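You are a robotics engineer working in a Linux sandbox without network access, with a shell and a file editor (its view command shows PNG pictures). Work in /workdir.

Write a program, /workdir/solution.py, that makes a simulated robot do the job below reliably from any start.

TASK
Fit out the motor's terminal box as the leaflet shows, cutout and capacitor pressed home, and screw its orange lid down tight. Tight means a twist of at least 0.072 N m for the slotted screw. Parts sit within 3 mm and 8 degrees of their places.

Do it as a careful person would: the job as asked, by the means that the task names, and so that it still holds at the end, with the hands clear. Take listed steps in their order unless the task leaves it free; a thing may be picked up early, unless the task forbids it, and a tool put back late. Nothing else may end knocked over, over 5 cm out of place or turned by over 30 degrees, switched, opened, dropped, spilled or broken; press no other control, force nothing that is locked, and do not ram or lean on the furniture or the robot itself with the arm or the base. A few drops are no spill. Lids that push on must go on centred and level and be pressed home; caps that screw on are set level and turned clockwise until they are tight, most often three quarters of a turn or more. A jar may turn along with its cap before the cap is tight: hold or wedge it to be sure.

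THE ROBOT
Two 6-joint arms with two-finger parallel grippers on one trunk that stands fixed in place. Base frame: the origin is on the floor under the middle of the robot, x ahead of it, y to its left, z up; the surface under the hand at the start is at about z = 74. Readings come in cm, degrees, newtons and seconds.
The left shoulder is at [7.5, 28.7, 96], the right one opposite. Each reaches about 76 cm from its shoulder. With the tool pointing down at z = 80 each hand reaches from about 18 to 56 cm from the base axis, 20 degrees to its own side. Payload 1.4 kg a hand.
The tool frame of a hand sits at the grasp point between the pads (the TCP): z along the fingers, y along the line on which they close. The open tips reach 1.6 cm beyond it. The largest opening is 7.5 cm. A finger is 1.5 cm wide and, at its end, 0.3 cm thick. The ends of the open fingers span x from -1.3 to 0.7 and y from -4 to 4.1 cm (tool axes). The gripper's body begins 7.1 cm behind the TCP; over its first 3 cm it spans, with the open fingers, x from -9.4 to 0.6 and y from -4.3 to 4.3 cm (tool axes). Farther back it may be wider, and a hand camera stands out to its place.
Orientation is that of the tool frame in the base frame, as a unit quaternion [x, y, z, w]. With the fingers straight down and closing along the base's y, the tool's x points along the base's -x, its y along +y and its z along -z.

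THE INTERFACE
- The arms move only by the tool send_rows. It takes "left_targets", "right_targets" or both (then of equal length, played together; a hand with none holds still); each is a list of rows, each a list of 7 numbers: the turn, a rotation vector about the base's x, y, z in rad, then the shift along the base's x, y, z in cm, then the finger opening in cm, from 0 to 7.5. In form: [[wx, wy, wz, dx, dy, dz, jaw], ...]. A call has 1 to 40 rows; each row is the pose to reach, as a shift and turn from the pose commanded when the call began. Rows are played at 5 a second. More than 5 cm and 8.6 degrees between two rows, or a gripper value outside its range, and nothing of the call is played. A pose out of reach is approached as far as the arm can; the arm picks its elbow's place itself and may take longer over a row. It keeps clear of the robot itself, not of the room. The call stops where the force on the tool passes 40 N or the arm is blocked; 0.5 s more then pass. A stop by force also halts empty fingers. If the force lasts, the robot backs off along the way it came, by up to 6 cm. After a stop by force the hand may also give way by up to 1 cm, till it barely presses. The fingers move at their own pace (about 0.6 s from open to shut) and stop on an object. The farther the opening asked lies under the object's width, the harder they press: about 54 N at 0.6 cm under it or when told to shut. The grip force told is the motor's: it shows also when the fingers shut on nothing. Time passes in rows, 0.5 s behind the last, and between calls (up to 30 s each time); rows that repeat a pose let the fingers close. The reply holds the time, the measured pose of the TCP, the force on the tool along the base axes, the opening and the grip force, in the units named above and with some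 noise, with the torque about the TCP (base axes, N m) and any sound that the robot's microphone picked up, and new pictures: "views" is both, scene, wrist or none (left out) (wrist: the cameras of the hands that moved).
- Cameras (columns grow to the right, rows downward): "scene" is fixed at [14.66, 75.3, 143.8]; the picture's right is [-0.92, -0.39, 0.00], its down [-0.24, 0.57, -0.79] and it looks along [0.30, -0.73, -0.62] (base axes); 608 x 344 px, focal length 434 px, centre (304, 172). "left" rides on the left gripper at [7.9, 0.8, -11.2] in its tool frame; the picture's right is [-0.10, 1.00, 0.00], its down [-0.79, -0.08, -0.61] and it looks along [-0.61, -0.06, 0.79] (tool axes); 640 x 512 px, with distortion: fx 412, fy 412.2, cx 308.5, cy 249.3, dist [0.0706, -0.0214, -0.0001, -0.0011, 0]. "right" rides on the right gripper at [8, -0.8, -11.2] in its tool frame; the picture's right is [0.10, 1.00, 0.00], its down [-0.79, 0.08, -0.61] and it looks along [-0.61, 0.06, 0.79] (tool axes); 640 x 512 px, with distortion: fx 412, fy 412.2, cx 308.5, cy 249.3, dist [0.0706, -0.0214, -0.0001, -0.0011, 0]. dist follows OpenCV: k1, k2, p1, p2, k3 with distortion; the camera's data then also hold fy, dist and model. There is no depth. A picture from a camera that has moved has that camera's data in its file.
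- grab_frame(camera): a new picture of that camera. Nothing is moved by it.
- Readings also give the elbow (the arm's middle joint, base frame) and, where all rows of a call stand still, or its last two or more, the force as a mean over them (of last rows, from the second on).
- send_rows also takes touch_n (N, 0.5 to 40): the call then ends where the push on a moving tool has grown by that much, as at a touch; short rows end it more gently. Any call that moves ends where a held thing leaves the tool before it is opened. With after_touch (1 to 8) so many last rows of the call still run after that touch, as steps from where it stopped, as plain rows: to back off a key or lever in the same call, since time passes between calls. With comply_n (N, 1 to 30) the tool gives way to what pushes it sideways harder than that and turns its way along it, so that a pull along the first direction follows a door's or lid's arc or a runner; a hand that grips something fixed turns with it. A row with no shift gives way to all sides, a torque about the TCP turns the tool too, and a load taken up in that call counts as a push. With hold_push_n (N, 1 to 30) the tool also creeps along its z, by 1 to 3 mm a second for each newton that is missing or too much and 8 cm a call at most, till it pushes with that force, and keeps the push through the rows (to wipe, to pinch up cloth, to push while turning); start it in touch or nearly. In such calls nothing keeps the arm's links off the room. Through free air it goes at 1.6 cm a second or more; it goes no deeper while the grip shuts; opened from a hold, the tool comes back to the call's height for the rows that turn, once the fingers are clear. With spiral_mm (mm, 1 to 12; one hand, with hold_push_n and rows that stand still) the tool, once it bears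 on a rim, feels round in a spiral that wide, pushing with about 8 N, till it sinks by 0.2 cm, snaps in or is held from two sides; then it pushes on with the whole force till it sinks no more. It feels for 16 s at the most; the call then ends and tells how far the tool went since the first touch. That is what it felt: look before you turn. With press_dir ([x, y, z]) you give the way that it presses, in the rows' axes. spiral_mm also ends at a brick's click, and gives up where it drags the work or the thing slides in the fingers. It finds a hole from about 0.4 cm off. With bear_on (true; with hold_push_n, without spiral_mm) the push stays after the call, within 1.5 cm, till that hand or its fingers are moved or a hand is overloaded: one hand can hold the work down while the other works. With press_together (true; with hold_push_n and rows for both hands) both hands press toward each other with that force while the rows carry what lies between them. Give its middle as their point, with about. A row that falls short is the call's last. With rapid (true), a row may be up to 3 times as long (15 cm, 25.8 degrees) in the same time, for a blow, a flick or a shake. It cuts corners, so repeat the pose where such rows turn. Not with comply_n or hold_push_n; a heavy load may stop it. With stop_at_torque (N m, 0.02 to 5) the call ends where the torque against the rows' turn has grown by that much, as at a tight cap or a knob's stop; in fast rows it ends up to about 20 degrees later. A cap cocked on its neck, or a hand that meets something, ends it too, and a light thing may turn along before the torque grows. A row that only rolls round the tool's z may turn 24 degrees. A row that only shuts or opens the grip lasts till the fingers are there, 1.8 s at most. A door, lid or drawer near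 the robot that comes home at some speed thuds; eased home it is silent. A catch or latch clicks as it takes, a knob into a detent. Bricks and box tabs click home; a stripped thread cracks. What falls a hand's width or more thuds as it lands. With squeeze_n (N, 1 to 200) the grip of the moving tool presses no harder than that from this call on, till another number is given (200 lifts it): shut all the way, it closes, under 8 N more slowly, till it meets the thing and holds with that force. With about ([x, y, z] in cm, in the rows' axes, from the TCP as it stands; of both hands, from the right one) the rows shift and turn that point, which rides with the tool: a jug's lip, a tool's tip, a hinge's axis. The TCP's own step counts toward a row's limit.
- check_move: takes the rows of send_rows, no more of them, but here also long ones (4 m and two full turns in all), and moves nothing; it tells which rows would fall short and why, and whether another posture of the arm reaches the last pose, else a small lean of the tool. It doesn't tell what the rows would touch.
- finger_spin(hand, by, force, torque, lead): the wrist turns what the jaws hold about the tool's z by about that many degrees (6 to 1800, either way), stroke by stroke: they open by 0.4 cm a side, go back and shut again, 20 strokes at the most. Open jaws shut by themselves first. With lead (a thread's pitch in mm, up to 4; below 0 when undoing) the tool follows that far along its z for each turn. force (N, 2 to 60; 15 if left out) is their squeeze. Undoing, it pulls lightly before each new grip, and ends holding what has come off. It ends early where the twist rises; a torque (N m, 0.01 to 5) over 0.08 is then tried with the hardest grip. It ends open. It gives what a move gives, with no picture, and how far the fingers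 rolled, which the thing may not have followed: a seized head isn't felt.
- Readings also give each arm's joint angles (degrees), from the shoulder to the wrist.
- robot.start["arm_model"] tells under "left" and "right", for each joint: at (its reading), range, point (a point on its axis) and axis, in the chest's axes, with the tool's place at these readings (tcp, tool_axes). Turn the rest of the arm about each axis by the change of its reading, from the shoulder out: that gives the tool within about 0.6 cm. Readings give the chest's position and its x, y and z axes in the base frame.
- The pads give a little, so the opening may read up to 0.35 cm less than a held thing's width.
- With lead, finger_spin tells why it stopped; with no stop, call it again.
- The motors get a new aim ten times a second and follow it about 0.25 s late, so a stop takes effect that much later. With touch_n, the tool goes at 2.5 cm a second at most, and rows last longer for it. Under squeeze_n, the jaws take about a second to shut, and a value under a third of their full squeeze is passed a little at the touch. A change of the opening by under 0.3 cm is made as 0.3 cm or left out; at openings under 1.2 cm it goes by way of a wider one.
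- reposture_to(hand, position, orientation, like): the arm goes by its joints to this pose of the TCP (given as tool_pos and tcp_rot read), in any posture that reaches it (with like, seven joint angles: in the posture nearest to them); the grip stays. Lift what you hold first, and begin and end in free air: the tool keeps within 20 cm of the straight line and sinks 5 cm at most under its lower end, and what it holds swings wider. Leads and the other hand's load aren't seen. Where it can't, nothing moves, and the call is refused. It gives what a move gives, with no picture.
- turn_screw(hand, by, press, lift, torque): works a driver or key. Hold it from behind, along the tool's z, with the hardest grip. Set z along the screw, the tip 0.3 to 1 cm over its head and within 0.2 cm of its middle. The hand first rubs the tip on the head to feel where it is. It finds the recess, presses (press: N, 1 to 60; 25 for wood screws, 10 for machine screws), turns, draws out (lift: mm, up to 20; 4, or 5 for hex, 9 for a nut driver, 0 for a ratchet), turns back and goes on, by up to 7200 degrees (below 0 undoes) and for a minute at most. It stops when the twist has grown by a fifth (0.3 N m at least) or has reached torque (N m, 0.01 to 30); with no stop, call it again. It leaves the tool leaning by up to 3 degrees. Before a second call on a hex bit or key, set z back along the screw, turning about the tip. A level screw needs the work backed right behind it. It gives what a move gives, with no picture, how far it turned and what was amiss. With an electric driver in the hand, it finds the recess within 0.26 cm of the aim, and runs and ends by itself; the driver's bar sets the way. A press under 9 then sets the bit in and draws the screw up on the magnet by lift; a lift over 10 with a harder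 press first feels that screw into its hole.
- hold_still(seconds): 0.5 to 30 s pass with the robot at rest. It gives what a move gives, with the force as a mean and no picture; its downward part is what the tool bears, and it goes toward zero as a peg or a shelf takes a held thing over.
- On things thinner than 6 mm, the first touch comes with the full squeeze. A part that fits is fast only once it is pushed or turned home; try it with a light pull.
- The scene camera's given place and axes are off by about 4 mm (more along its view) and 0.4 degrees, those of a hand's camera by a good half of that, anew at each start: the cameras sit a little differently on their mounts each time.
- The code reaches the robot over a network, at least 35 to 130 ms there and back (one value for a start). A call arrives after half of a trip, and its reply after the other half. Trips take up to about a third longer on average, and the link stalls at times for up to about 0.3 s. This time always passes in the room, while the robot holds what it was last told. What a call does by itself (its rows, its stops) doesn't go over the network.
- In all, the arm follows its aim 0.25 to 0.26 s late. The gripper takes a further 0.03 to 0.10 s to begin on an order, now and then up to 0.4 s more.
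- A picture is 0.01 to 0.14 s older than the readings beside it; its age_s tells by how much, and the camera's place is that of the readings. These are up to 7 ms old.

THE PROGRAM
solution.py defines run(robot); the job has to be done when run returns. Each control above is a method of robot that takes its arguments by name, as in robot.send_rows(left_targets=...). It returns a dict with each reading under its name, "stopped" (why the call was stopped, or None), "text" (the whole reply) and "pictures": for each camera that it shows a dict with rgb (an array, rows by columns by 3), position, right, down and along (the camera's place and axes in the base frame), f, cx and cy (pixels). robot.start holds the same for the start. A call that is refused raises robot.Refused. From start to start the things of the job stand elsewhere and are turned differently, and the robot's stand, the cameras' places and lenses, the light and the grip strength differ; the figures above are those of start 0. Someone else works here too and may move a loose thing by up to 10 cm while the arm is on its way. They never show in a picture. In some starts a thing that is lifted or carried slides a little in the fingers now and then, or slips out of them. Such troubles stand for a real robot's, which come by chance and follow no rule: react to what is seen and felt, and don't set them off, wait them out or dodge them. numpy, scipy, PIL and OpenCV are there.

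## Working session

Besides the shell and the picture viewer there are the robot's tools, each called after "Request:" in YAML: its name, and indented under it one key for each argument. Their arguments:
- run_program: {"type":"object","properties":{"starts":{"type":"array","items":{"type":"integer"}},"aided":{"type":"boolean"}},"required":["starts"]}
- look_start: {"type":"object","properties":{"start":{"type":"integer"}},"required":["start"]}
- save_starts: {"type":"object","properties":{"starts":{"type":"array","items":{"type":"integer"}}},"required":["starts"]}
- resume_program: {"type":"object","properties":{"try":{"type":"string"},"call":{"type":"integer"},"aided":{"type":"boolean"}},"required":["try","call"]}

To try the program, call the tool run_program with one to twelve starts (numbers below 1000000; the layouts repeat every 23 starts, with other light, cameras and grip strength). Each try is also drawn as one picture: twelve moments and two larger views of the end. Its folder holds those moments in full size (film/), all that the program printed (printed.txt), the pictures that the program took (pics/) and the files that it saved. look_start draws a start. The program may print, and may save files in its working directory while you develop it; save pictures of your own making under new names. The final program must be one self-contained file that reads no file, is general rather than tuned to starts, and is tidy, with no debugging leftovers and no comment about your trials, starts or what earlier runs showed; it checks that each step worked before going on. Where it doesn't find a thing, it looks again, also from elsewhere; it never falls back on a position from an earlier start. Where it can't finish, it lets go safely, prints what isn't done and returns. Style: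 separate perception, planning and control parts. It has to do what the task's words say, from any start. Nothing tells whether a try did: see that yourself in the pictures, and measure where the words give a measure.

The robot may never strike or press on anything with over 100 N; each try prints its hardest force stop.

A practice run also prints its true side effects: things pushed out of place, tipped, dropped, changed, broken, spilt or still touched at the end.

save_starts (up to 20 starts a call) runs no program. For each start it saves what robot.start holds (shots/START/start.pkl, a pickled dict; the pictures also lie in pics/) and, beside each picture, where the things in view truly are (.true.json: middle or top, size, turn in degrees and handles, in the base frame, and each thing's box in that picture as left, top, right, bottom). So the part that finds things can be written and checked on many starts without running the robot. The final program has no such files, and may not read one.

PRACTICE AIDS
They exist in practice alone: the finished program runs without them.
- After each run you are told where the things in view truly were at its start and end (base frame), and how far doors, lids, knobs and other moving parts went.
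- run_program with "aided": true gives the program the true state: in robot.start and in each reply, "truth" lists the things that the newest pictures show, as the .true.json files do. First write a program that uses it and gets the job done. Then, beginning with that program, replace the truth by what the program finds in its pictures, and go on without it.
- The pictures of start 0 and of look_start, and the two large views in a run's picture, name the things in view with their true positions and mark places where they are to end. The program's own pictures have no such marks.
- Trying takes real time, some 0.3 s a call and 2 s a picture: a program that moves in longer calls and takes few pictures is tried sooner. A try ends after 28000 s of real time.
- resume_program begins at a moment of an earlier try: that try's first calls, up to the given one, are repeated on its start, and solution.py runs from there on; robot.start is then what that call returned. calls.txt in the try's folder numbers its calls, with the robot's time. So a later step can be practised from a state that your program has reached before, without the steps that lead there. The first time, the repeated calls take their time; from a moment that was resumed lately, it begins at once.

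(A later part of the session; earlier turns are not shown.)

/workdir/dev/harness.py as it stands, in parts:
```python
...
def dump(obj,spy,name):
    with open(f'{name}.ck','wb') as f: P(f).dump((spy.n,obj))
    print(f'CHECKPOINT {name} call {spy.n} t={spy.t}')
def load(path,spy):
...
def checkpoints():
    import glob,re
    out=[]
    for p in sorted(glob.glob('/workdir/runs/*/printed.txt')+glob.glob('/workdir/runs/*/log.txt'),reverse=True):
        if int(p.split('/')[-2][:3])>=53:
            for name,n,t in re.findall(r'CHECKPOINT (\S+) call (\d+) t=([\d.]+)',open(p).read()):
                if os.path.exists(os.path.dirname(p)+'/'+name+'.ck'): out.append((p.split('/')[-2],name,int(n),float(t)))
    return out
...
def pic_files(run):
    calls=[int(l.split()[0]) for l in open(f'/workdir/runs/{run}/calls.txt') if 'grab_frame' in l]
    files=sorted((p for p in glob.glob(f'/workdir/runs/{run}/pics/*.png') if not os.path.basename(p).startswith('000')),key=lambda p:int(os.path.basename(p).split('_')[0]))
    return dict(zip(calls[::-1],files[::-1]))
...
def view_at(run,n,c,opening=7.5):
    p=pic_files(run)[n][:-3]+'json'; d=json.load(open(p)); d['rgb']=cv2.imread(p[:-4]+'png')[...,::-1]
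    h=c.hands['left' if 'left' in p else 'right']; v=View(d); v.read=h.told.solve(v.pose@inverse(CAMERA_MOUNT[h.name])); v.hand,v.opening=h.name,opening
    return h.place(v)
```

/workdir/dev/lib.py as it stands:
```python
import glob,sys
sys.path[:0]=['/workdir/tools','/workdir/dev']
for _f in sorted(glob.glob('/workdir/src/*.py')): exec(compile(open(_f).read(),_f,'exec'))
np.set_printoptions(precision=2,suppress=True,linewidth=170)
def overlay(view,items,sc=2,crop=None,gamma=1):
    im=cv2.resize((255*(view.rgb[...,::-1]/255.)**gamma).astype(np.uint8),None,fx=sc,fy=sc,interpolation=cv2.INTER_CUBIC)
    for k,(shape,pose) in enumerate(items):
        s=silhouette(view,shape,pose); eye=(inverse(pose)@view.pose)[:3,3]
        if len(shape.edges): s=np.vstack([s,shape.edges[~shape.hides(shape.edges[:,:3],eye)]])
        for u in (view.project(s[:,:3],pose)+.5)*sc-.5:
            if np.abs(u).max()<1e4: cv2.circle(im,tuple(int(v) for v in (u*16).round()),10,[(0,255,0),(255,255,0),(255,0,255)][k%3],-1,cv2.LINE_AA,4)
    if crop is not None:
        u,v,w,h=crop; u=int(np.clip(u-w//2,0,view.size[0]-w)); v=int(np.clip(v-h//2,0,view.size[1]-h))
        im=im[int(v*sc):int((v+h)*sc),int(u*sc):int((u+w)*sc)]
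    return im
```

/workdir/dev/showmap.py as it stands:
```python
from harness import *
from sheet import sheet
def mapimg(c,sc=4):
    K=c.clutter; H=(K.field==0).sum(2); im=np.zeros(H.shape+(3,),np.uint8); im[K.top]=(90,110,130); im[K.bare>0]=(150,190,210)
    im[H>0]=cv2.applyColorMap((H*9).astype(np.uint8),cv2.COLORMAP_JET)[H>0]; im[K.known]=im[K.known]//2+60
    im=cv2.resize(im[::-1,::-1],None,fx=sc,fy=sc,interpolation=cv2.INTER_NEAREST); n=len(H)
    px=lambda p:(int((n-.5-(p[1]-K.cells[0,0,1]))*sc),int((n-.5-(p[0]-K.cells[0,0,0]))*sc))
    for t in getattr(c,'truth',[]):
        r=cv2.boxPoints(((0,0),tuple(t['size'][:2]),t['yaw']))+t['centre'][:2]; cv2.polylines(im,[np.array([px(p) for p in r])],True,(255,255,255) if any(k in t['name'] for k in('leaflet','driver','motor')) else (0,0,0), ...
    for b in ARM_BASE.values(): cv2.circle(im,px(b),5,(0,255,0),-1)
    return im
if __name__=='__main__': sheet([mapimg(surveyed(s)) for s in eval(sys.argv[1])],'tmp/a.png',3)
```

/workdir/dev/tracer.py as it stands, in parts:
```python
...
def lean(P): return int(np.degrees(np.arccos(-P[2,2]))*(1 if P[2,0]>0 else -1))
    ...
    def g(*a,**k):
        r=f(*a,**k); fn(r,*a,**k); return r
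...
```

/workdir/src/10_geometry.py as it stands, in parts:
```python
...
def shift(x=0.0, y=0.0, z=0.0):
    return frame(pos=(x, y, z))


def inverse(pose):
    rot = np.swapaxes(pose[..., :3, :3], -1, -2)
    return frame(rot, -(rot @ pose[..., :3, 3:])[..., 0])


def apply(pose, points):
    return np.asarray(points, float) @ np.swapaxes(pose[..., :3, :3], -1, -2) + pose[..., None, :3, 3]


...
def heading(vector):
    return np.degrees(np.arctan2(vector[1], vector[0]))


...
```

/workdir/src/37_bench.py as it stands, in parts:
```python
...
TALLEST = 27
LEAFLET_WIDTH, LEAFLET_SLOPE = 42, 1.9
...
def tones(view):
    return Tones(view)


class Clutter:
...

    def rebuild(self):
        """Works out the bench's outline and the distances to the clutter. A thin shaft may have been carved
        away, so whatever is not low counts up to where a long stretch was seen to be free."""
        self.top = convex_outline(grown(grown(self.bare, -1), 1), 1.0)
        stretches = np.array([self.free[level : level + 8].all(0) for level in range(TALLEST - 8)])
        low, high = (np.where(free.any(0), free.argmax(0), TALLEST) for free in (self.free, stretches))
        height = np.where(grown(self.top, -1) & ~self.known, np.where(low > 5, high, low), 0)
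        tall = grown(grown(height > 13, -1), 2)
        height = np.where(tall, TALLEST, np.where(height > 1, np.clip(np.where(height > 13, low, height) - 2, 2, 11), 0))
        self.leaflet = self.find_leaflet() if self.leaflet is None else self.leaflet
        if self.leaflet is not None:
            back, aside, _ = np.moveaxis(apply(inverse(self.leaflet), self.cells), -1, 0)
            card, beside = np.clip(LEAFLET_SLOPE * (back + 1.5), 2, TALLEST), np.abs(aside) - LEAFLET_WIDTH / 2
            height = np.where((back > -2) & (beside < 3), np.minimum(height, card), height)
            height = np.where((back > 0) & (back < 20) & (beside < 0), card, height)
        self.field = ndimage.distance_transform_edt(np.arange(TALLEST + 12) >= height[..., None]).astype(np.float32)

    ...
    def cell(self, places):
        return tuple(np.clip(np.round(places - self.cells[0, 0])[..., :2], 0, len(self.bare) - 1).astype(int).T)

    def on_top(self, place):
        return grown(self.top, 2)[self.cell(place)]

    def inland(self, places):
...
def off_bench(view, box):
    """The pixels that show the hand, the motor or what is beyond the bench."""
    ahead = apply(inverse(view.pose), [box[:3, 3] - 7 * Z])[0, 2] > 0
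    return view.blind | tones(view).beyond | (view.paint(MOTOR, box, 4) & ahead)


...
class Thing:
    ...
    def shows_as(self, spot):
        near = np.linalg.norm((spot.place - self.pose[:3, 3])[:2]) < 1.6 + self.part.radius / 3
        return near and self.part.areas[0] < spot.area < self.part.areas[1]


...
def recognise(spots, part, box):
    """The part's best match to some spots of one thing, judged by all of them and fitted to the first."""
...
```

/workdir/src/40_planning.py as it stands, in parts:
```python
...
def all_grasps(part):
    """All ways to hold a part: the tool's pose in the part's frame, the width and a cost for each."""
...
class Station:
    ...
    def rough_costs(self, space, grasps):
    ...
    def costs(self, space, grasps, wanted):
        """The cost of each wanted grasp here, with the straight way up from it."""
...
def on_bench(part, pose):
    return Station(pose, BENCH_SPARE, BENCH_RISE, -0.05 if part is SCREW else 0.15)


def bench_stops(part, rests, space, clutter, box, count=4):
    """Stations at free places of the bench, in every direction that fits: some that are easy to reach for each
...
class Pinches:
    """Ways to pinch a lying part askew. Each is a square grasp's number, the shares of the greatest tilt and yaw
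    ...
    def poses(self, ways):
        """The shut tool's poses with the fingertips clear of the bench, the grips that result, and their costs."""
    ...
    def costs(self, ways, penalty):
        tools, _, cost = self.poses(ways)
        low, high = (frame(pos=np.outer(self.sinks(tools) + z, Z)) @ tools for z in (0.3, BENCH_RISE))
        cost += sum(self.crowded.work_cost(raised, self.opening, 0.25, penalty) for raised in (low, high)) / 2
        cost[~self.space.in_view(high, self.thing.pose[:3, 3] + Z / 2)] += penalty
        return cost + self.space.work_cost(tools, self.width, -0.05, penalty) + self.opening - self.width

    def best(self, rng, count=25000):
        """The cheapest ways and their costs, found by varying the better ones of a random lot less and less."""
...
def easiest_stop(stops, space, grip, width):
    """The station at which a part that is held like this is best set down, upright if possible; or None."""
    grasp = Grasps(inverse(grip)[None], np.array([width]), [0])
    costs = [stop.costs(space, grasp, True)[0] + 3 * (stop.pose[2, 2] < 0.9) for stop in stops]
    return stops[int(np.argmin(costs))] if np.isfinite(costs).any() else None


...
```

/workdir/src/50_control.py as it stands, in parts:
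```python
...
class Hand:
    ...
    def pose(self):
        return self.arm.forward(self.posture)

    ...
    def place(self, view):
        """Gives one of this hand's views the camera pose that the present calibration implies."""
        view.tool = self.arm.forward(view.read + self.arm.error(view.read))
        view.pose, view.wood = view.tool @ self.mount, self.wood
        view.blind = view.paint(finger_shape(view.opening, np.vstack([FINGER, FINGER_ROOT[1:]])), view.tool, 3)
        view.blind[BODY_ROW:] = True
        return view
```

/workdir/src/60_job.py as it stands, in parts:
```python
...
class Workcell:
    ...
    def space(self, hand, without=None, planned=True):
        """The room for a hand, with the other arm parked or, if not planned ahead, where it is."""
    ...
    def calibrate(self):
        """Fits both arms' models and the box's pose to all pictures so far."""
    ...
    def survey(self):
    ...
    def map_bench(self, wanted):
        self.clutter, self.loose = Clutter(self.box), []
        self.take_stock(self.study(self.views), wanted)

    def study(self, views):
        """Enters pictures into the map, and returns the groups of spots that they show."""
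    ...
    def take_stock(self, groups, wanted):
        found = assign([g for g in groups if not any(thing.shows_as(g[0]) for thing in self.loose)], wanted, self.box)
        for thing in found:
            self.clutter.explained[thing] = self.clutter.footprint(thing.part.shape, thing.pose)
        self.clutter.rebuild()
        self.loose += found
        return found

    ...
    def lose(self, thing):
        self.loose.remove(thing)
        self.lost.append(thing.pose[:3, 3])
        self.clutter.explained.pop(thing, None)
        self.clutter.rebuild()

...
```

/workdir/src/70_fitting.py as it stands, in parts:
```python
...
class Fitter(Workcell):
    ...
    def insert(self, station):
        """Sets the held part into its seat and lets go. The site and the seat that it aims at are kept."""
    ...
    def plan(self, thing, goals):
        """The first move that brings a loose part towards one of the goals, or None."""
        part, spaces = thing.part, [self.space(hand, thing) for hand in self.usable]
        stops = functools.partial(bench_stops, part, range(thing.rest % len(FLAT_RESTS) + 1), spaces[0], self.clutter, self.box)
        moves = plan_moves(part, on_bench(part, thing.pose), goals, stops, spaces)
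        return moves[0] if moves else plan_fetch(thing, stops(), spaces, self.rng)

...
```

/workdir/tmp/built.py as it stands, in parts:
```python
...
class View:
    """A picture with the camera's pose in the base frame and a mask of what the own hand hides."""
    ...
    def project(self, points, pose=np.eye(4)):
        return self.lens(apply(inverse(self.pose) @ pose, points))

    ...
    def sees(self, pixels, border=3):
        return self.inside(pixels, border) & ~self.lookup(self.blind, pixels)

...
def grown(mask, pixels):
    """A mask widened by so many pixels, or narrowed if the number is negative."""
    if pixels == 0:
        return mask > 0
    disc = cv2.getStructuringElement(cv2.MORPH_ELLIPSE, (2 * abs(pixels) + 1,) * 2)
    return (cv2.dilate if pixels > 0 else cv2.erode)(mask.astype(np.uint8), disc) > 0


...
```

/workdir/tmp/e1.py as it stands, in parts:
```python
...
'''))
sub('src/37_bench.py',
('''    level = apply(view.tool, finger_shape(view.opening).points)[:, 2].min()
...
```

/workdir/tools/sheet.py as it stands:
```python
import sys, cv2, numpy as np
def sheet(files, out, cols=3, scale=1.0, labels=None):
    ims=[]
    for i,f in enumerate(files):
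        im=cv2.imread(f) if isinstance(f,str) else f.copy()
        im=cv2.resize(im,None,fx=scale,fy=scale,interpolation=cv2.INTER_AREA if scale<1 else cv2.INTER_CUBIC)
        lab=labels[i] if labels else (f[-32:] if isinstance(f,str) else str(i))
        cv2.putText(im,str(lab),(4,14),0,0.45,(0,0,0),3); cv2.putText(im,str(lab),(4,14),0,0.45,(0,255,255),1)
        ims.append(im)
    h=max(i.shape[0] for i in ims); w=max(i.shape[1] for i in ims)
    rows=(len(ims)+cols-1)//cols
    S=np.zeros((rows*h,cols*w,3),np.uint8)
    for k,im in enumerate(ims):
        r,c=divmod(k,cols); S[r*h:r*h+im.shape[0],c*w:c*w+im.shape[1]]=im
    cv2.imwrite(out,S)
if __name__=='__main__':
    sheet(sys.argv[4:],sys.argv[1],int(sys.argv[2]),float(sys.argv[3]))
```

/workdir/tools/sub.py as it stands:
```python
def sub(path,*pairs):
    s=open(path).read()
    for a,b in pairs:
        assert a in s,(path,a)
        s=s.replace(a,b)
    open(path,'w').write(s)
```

View /workdir/tmp/a.png

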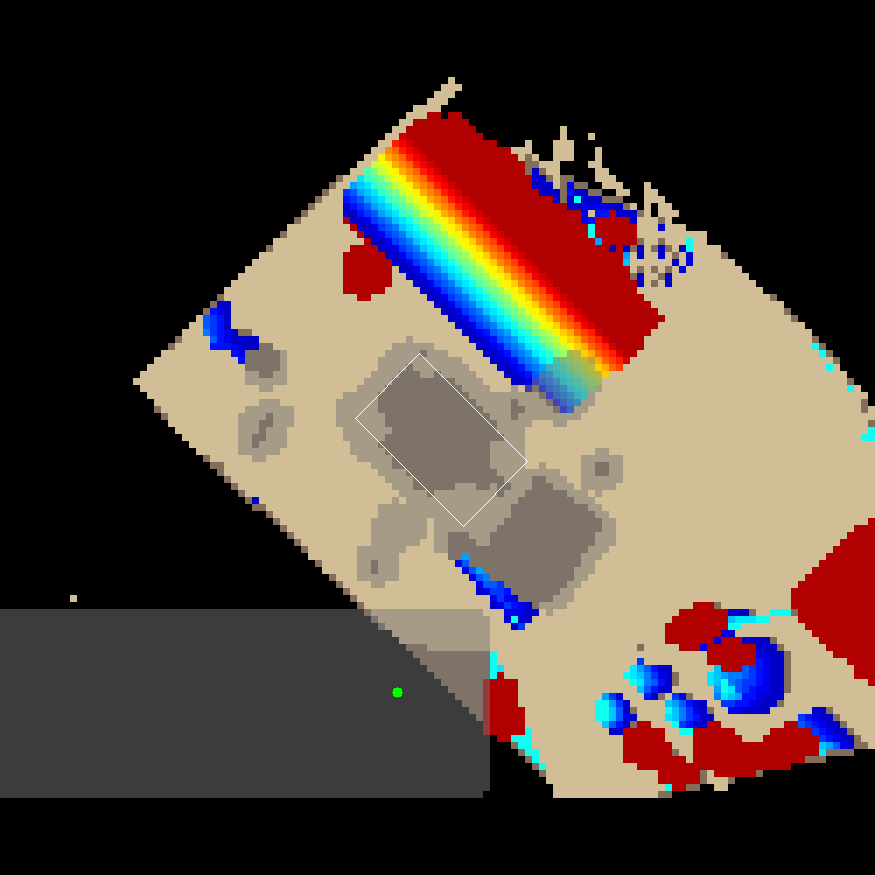

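```bash
cd /workdir/dev && cat > t13.py <<'E'
from harness import *
from tracer import lean
from sheet import sheet
c=load('/workdir/runs/069_start68/s1.ck',None)
run='068_start68'
V={n:view_at(run,n,c) for n in (114,116,118,120,122,124,126,128)}
old=[t for t in c.loose if t.part is CUTOUT][0]
for n in (114,116): print(n,[(x[0].place,round(x[0].area,1)) for x in c.study([V[n]])])
c.lose(old)
f=c.take_stock(c.study([V[118]]),[CUTOUT]); th=f[0]; print(th.rest,th.pose[:3,3],th.score,th.lead)
ims=[]
for n in (120,122,124,126,128):
    spots=[g[0] for g in c.study([V[n]]) if th.shows_as(g[0])]
    s=recognise(spots,CUTOUT,c.box); print(n,s.rest,s.pose[:3,3],heading((s.pose@inverse(CUTOUT.rests[s.rest]))[:3,0]),s.score,s.lead)
    ims.append(overlay(V[n],[(CUTOUT.shape,s.pose)],4,(*V[n].project(s.pose[None,:3,3])[0],100,100),.6))
    if n==120: th.rest,th.pose=s.rest,s.pose
sheet(ims,'/workdir/tmp/a.png',3)
goals=c.goals(CUTOUT,CUTOUT.seats)
for sl in (0,1.5):
    c.clutter.slack=sl
    t=time.time(); mv=c.plan(th,goals); print(sl,mv and (mv.hand,mv.cost,mv.final,mv.askew,lean(th.pose@mv.tool)),time.time()-t)
c.clutter.slack=0
for h in c.usable:
    sp=c.space(h,th); G=all_grasps(CUTOUT); st=on_bench(CUTOUT,th.pose)
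    print(h.name,np.isfinite(st.rough_costs(sp,G)).sum(),np.isfinite(st.costs(sp,G,True)).sum())
E
python t13.py
```

```text
114 [(array([ 24.15, -26.88,  74.6 ]), np.float64(1.0)), (array([ 29.9 , -29.78,  74.6 ]), np.float64(2.0)), (array([ 39.3 , -29.22,  74.6 ]), np.float64(0.6)), (array([ 44.75, -27.17,  74.6 ]), np.float64(0.5)), (array([ 47.87, -25.16,  74.6 ]), np.float64(0.4))]
116 []
4 [ 29.91 -30.31  75.06] 0.6654379412106105 0.0018607689210972111
120 4 [ 30.06 -30.29  75.06] -18.799165762652688 0.9921182341967019 0.21539806278848217
122 4 [ 29.9  -30.31  75.06] -18.737191968411153 1.0087744343952483 0.25100829330804053
124 1 [ 29.86 -30.1   74.77] 158.67220980606598 0.8831286942125787 0.043272821604360856
126 4 [ 30.12 -30.46  75.06] -18.604073366277824 0.8838501993664017 0.013706685795269458
128 4 [ 29.99 -30.1   75.06] -18.35865955182892 0.9873228676396617 0.07279285275786918
0 ('left', np.float64(5.3854620874093175), False, True, 28) 14.266927003860474
1.5 ('left', np.float64(5.3837597988274775), False, True, 28) 13.610538244247437
left 12 0
right 349 0
```

View /workdir/tmp/a.png

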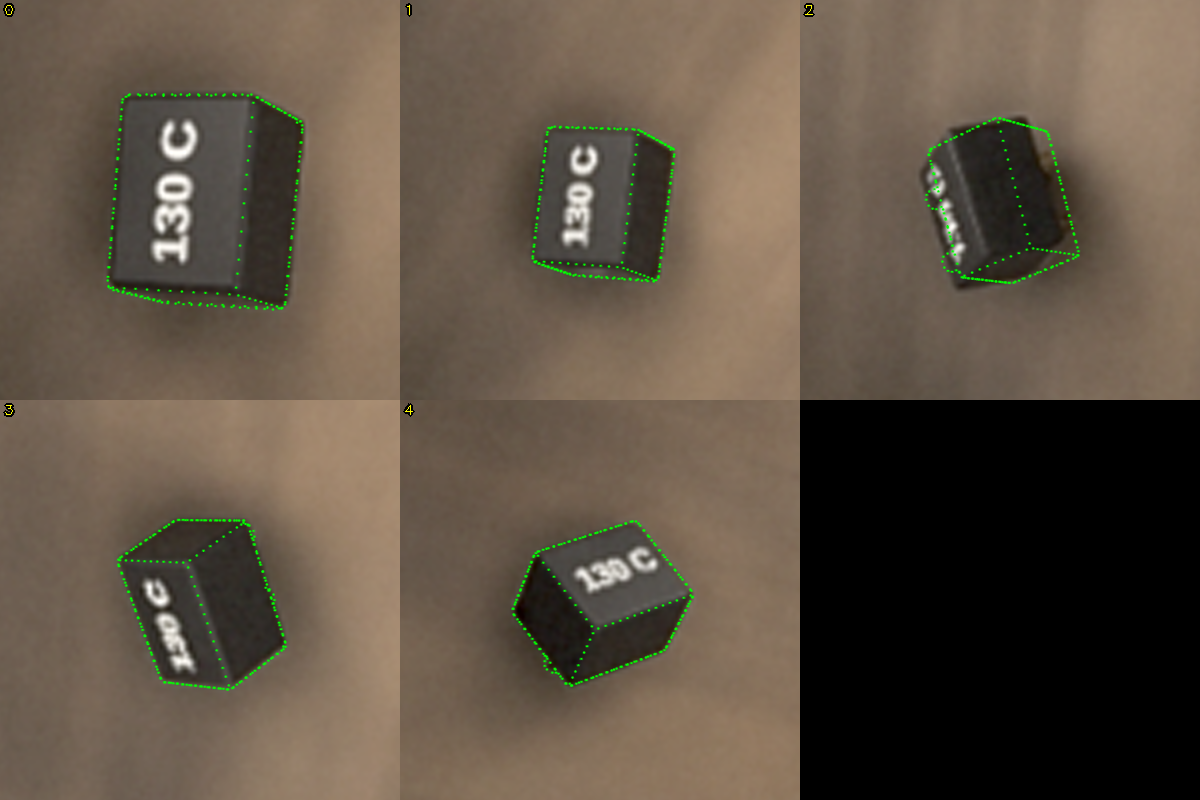

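```bash
cd /workdir/dev && cat > resurvey.py <<'E'
from harness import *
def resurvey(run,last,like):
    """rebuilds the survey of an unaided try from its pictures; like: a checkpoint of the same start"""
    c=load(like,None)
    for h in c.hands.values(): h.arm=Arm(h.name); h.mount=CAMERA_MOUNT[h.name]; h.wood=None
    c.views=[view_at(run,n,c) for n,p in sorted(pic_files(run).items()) if n<=last and 'scene' not in p]
    c.sightings={}; c.clutter=None; c.placed=[]
    c.calibrate(); c.map_bench(list(PARTS)+[SCREW]*3)
    return c
E
cat > t13.py <<'E'
from resurvey import *
from tracer import lean
from sheet import sheet
import showmap
run='068_start68'
c=resurvey(run,69,'/workdir/runs/069_start68/survey.ck')
print([(t.part.name,t.pose[:2,3]) for t in c.loose],[h.name for h in c.usable])
V={n:view_at(run,n,c) for n in (114,116,118,120,122,124,126,128)}
old=[t for t in c.loose if t.part is CUTOUT][0]
c.loose=[t for t in c.loose if t.part is not BLOCK]; c.placed=[(BLOCK,BLOCK.seats[0])]
for n in (114,116): c.study([V[n]])
c.lose(old)
f=c.take_stock(c.study([V[118]]),[CUTOUT]); th=f[0]
spots=[g[0] for g in c.study([V[120]]) if th.shows_as(g[0])]
s=recognise(spots,CUTOUT,c.box); th.rest,th.pose=s.rest,s.pose
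cv2.imwrite('/workdir/tmp/a.png',showmap.mapimg(c,7))
dump(c,type('s',(),dict(n=0,t=0)),'/workdir/tmp/c68')
spaces=[c.space(h,th) for h in c.usable]
stops=bench_stops(CUTOUT,range(th.rest%4+1),spaces[0],c.clutter,c.box)
stops=[on_bench(CUTOUT,shift(z=.3)@s.pose) for s in stops]
for sp in spaces:
  for w in (1.6,2.0):
    for spare in (1.6,2.6):
        K=Pinches(th,sp,w,spare)
        if not len(K.level): continue
        for cost,way in K.best(c.rng)[:2]:
            (tool,),(grip,),_=K.poses(way[None])
            print(sp.name,w,spare,cost,way,lean(tool),K.costs(way[None],10),easiest_stop(stops,sp,grip,w) is not None)
E
python t13.py
```

```text
[('thermal cutout', array([ 36.42, -26.2 ])), ('screw', array([ 24.  , -27.33])), ('screw', array([ 46.6 , -46.67])), ('terminal block', array([ 43.49, -10.88])), ('screw', array([ 38.03, -59.51])), ('screw', array([ 28.25, -37.81])), ('grommet', array([ 52.6 , -11.32])), ('lid', array([ 27.81, -51.07])), ('capacitor', array([ 49.28, -54.12]))] ['left', 'right']
CHECKPOINT /workdir/tmp/c68 call 0 t=0
left 2.0 1.6 4.5902370389504155 [23.12  0.27 -0.44  0.09] -40 [4.59] False
left 2.0 1.6 4.625794113267538 [23.24  0.28 -0.43  0.09] -40 [4.63] False
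left 2.0 2.6 5.295632863734951 [141.34  -0.44   0.31   0.01] 28 [5.3] False
left 2.0 2.6 5.2973749472624 [141.08  -0.46   0.31  -0.02] 29 [5.3] False
right 2.0 1.6 3.5520474657279753 [ 8.75  0.31 -0.15  0.05] -25 [3.55] False
right 2.0 1.6 3.5617965605783954 [ 8.2   0.3  -0.15 -0.03] -24 [3.56] False
right 2.0 2.6 4.407016215205652 [26.5   0.19 -0.38  0.04] -25 [4.41] False
right 2.0 2.6 4.410348604194879 [26.51  0.18 -0.39  0.07] -25 [4.41] False
```

View /workdir/tmp/a.png

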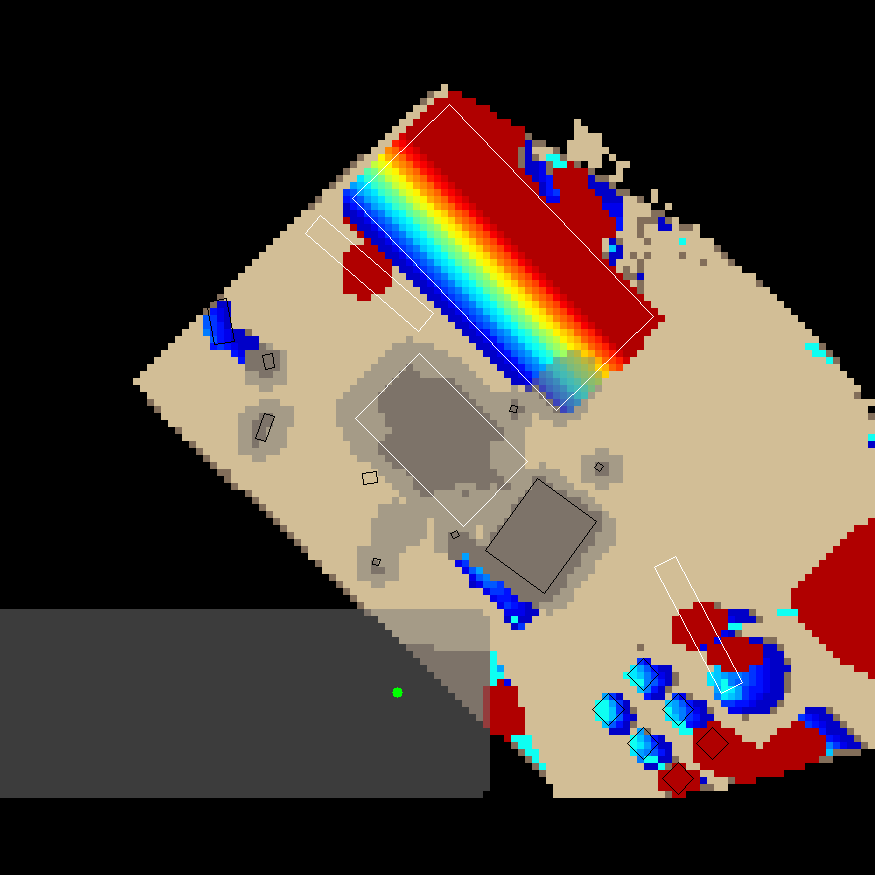

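```bash
cd /workdir/dev && grep stock ../runs/069_start68/log.txt | cut -c200-400; cat > t14.py <<'E'
from resurvey import *
from sheet import sheet
c=load('/workdir/tmp/c68.ck',None)
G=c.study(c.views)
for g in G:
    if g[0].area>6 and g[0].area<32:
        r=recognise(g[:4],CAPACITOR,c.box)
        print(g[0].place,len(g),[(round(s.area,1),round(s.clearness,2)) for s in g[:4]],r.score,r.lead)
ims=[]
P=np.array([[59,-4.7,75.5]])
for v in c.views:
    u=v.project(P)
    if v.sees(u)[0] and apply(inverse(v.pose),P)[0,2]>0:
        print(v.hand,np.linalg.norm(P-v.pose[:3,3]),u)
        a=overlay(v,[],3,(*u[0],110,110)); t=tones(v)
        v2=View.__new__(View); v2.__dict__.update(v.__dict__); v2.rgb=(np.dstack([t.grey>0.5,t.wood,off_bench(v,c.box)])*255).astype(np.uint8)
        ims+=[a,overlay(v2,[],3,(*u[0],110,110))]
sheet(ims,'/workdir/tmp/a.png',4)
E
python t14.py
```

```text
 ('lid', [28.0, -51.0]), ('citor', [49.0, -54.0])]
[ 43.44 -10.79  74.6 ] 7 [(np.float64(8.0), np.float64(0.49)), (np.float64(9.0), np.float64(0.44)), (np.float64(8.4), np.float64(0.39)), (np.float64(6.8), np.float64(0.3))] 0.3044045939115351 0.0071522501611257505
[  7.86 -65.97  74.6 ] 2 [(np.float64(8.8), np.float64(0.38)), (np.float64(9.1), np.float64(0.23))] 0.11615484015923713 0.03920269189204026
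[  2.74 -60.86  74.6 ] 1 [(np.float64(8.4), np.float64(0.34))] 0.07395411756577693 0.010146484383108015
[ 58.22 -63.84  74.6 ] 1 [(np.float64(15.0), np.float64(0.3))] 0.6075141154336623 0.0010002553462982178
[58.82 -4.18 74.6 ] 4 [(np.float64(18.1), np.float64(0.29)), (np.float64(19.8), np.float64(0.29)), (np.float64(8.8), np.float64(0.2)), (np.float64(0.3), np.float64(0.17))] 0.7364882393403556 0.02015630262066681
[ 49.27 -53.72  74.6 ] 2 [(np.float64(21.2), np.float64(0.28)), (np.float64(23.6), np.float64(0.2))] 0.7804718977783262 0.1637150753394373
[ 16.62 -42.1   74.6 ] 1 [(np.float64(6.0), np.float64(0.25))] 0.11624513720433438 0.0001200662946465314
[ 29.44 -98.5   74.6 ] 1 [(np.float64(7.1), np.float64(0.22))] 0.5029924301744659 0.2581577561015504
[ 25.37 -80.44  74.6 ] 1 [(np.float64(24.4), np.float64(0.16))] 0.36740475029203473 0.28417319812795927
[ 19.65 -83.79  74.6 ] 1 [(np.float64(17.6), np.float64(0.11))] 0.33939541942745727 0.2529294390699719
[ 77.7  -25.91  74.6 ] 1 [(np.float64(20.3), np.float64(0.1))] 0.7450343858731094 0.29106573811434666
[ 68.75 -32.28  74.6 ] 1 [(np.float64(18.5), np.float64(0.07))] 0.6867906563281181 0.0
right 48.659768044258875 [[ 44.18 123.86]]
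right 50.0326759014222 [[224.91 138.21]]
left 54.527673406530546 [[235.68 149.7 ]]
```

View /workdir/tmp/a.png

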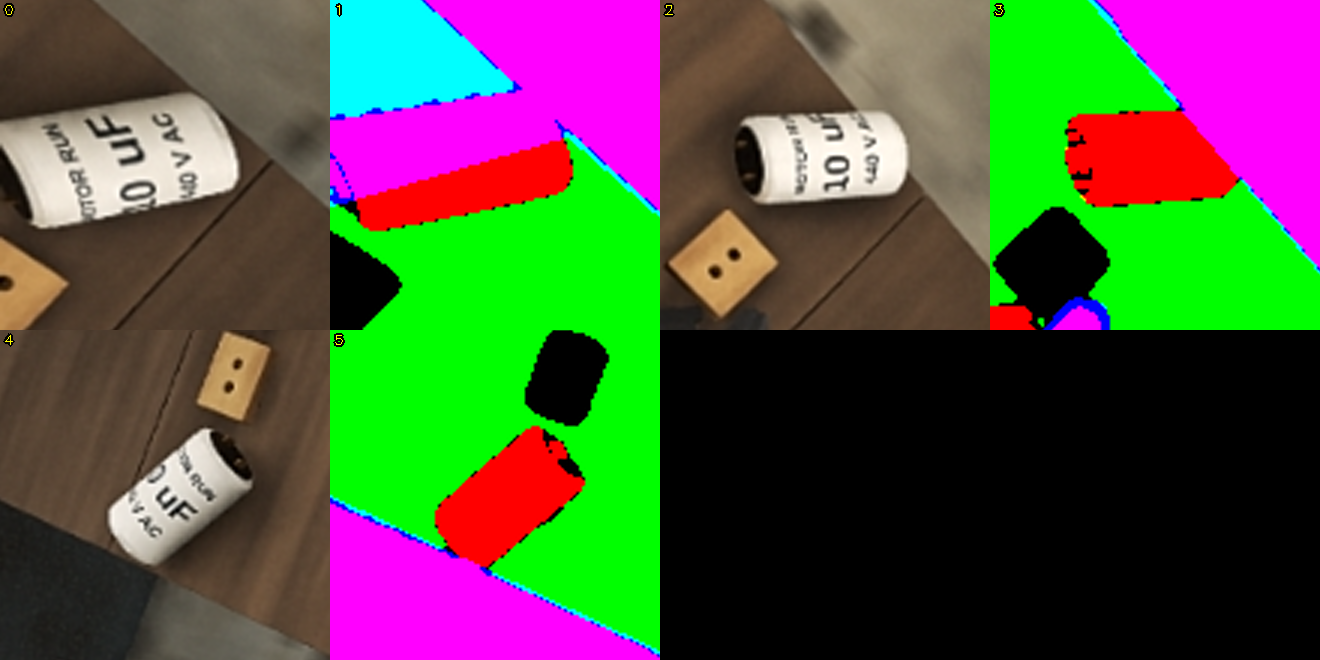

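```bash
cd /workdir && python - <<'E'
import sys; sys.path.insert(0,'tools')
from sub import sub
sub('src/37_bench.py',
("""            back, aside, _ = np.moveaxis(apply(inverse(self.leaflet), self.cells), -1, 0)
            card, beside = np.clip(LEAFLET_SLOPE * (back + 1.5), 2, TALLEST), np.abs(aside) - LEAFLET_WIDTH / 2
""","""            back, beside = self.past_leaflet(self.cells)
            card = np.clip(LEAFLET_SLOPE * (back + 1.5), 2, TALLEST)
"""),
("""    def rebuild(self):""","""    def past_leaflet(self, places):
        \"\"\"How far places are behind the leaflet's foot, and how far beyond its ends.\"\"\"
        back, aside, _ = np.moveaxis(apply(inverse(self.leaflet), places), -1, 0)
        return back, np.abs(aside) - LEAFLET_WIDTH / 2

    def rebuild(self):"""),
("""        return grown(self.top, 2)[self.cell(place)]
""","""        \"\"\"Whether a place is on the open part of the bench.\"\"\"
        back, beside = (0, 0) if self.leaflet is None else self.past_leaflet(place[None])
        return grown(self.top, 2)[self.cell(place)] and not (back > 1 and beside < 2)
"""))
E
cd dev && cat > t14.py <<'E'
from resurvey import *
c=load('/workdir/tmp/c68.ck',None)
for p in ([49.27,-53.72,74.6],[58.22,-63.84,74.6],[77.7,-25.9,74.6],[46.6,-46.67,74.6]): print(p,c.clutter.past_leaflet(np.array([p])),c.clutter.on_top(np.array(p)))
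# true parts against the leaflet in all surveys
seen=set()
for r,name,n,t in checkpoints():
    if name!='survey': continue
    k=int(r.split('start')[1])
    if k in seen: continue
    seen.add(k)
    try: c=load(f'/workdir/runs/{r}/survey.ck',None)
    except Exception as e: continue
    if c.clutter is None or c.clutter.leaflet is None: print(r,'no leaflet'); continue
    P=np.array([t['centre'] for t in c.truth if any(w in t['name'] for w in('terminal block','cutout','capac','grommet','lid','slotted'))])
    b,s=c.clutter.past_leaflet(P); i=np.argmax(np.minimum(b-1,2-s)); print(k,k%23,b[i].round(1),s[i].round(1),end=' | ')
E
python t14.py
```

```text
[49.27, -53.72, 74.6] (array([2.48]), array([-2.96])) False
[58.22, -63.84, 74.6] (array([15.96]), array([-2.03])) False
[77.7, -25.9, 74.6] (array([3.21]), array([0.73])) False
[46.6, -46.67, 74.6] (array([-4.37]), array([-6.11])) True
68 22 -4.5 -6.1 | 67 21 -7.2 -11.8 | 66 20 -12.9 -18.6 | 65 19 -13.0 7.8 | 64 18 -6.1 -12.4 | 63 17 -2.1 12.9 | 61 15 -12.0 2.1 | 60 14 -10.7 -20.8 | 59 13 -5.2 -9.6 | 57 11 -5.5 -18.6 | 56 10 -10.6 5.3 | 54 8 -14.9 -15.7 | 48 2 -11.4 -19.7 | 62 16 -7.6 -8.9 | 58 12 -1.7 13.4 | 52 6 -4.8 -7.7 | 50 4 4.4 19.5 | 46 0 -12.9 -6.3 | 40 17 -1.3 12.5 | 55 9 -4.9 -17.5 | 53 7 -12.1 5.7 | 51 5 -4.0 11.4 | 49 3 -5.7 -16.0 | 47 1 -9.1 16.6 | 45 22 -4.7 -6.1 | 37 14 -10.9 -20.8 | 30 7 -11.4 8.4 | 44 21 -8.3 -12.1 | 43 20 -12.7 -18.3 | 41 18 -6.1 -12.5 | 38 15 -12.0 2.2 | 34 11 -5.8 -14.5 | 31 8 -15.0 -13.6 | 24 1 -11.4 17.0 | 42 19 -13.1 7.9 | 39 16 -7.7 -11.5 | 36 13 -5.5 -9.3 | 35 12 -1.6 13.3 | 33 10 -10.6 6.4 | 32 9 -4.7 -16.6 | 29 6 -4.7 -8.7 | 28 5 -4.0 13.5 | 27 4 4.1 18.7 | 26 3 -5.8 -17.0 | 25 2 -11.4 -19.7 | 23 0 -12.9 -6.2 | 16 16 -8.9 -9.2 | 13 13 -5.6 -5.1 | 10 10 -9.8 9.1 | 1 1 -9.3 16.5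 | 22 22 -1.9 7.3 | 21 21 -8.5 -11.6 | 20 20 -12.8 -18.5 | 19 19 -13.1 7.8 | 18 18 -6.1 -13.4 | 17 17 -2.2 14.8 | 15 15 -12.1 2.2 | 14 14 -10.8 -20.8 | 7 7 -12.1 3.4 | 5 5 -4.1 13.4 | 3 3 -5.8 -14.0 | 2 2 -12.0 -19.3 | 12 12 -1.7 13.3 | 11 11 -5.7 -15.8 | 0 0 -13.6 -7.9 | Traceback (most recent call last):
  File "/workdir/dev/t14.py", line 14, in <module>
    P=np.array([t['centre'] for t in c.truth if any(w in t['name'] for w in('terminal block','cutout','capac','grommet','lid','slotted'))])
                                     ^^^^^^^
AttributeError: 'Job' object has no attribute 'truth'
```

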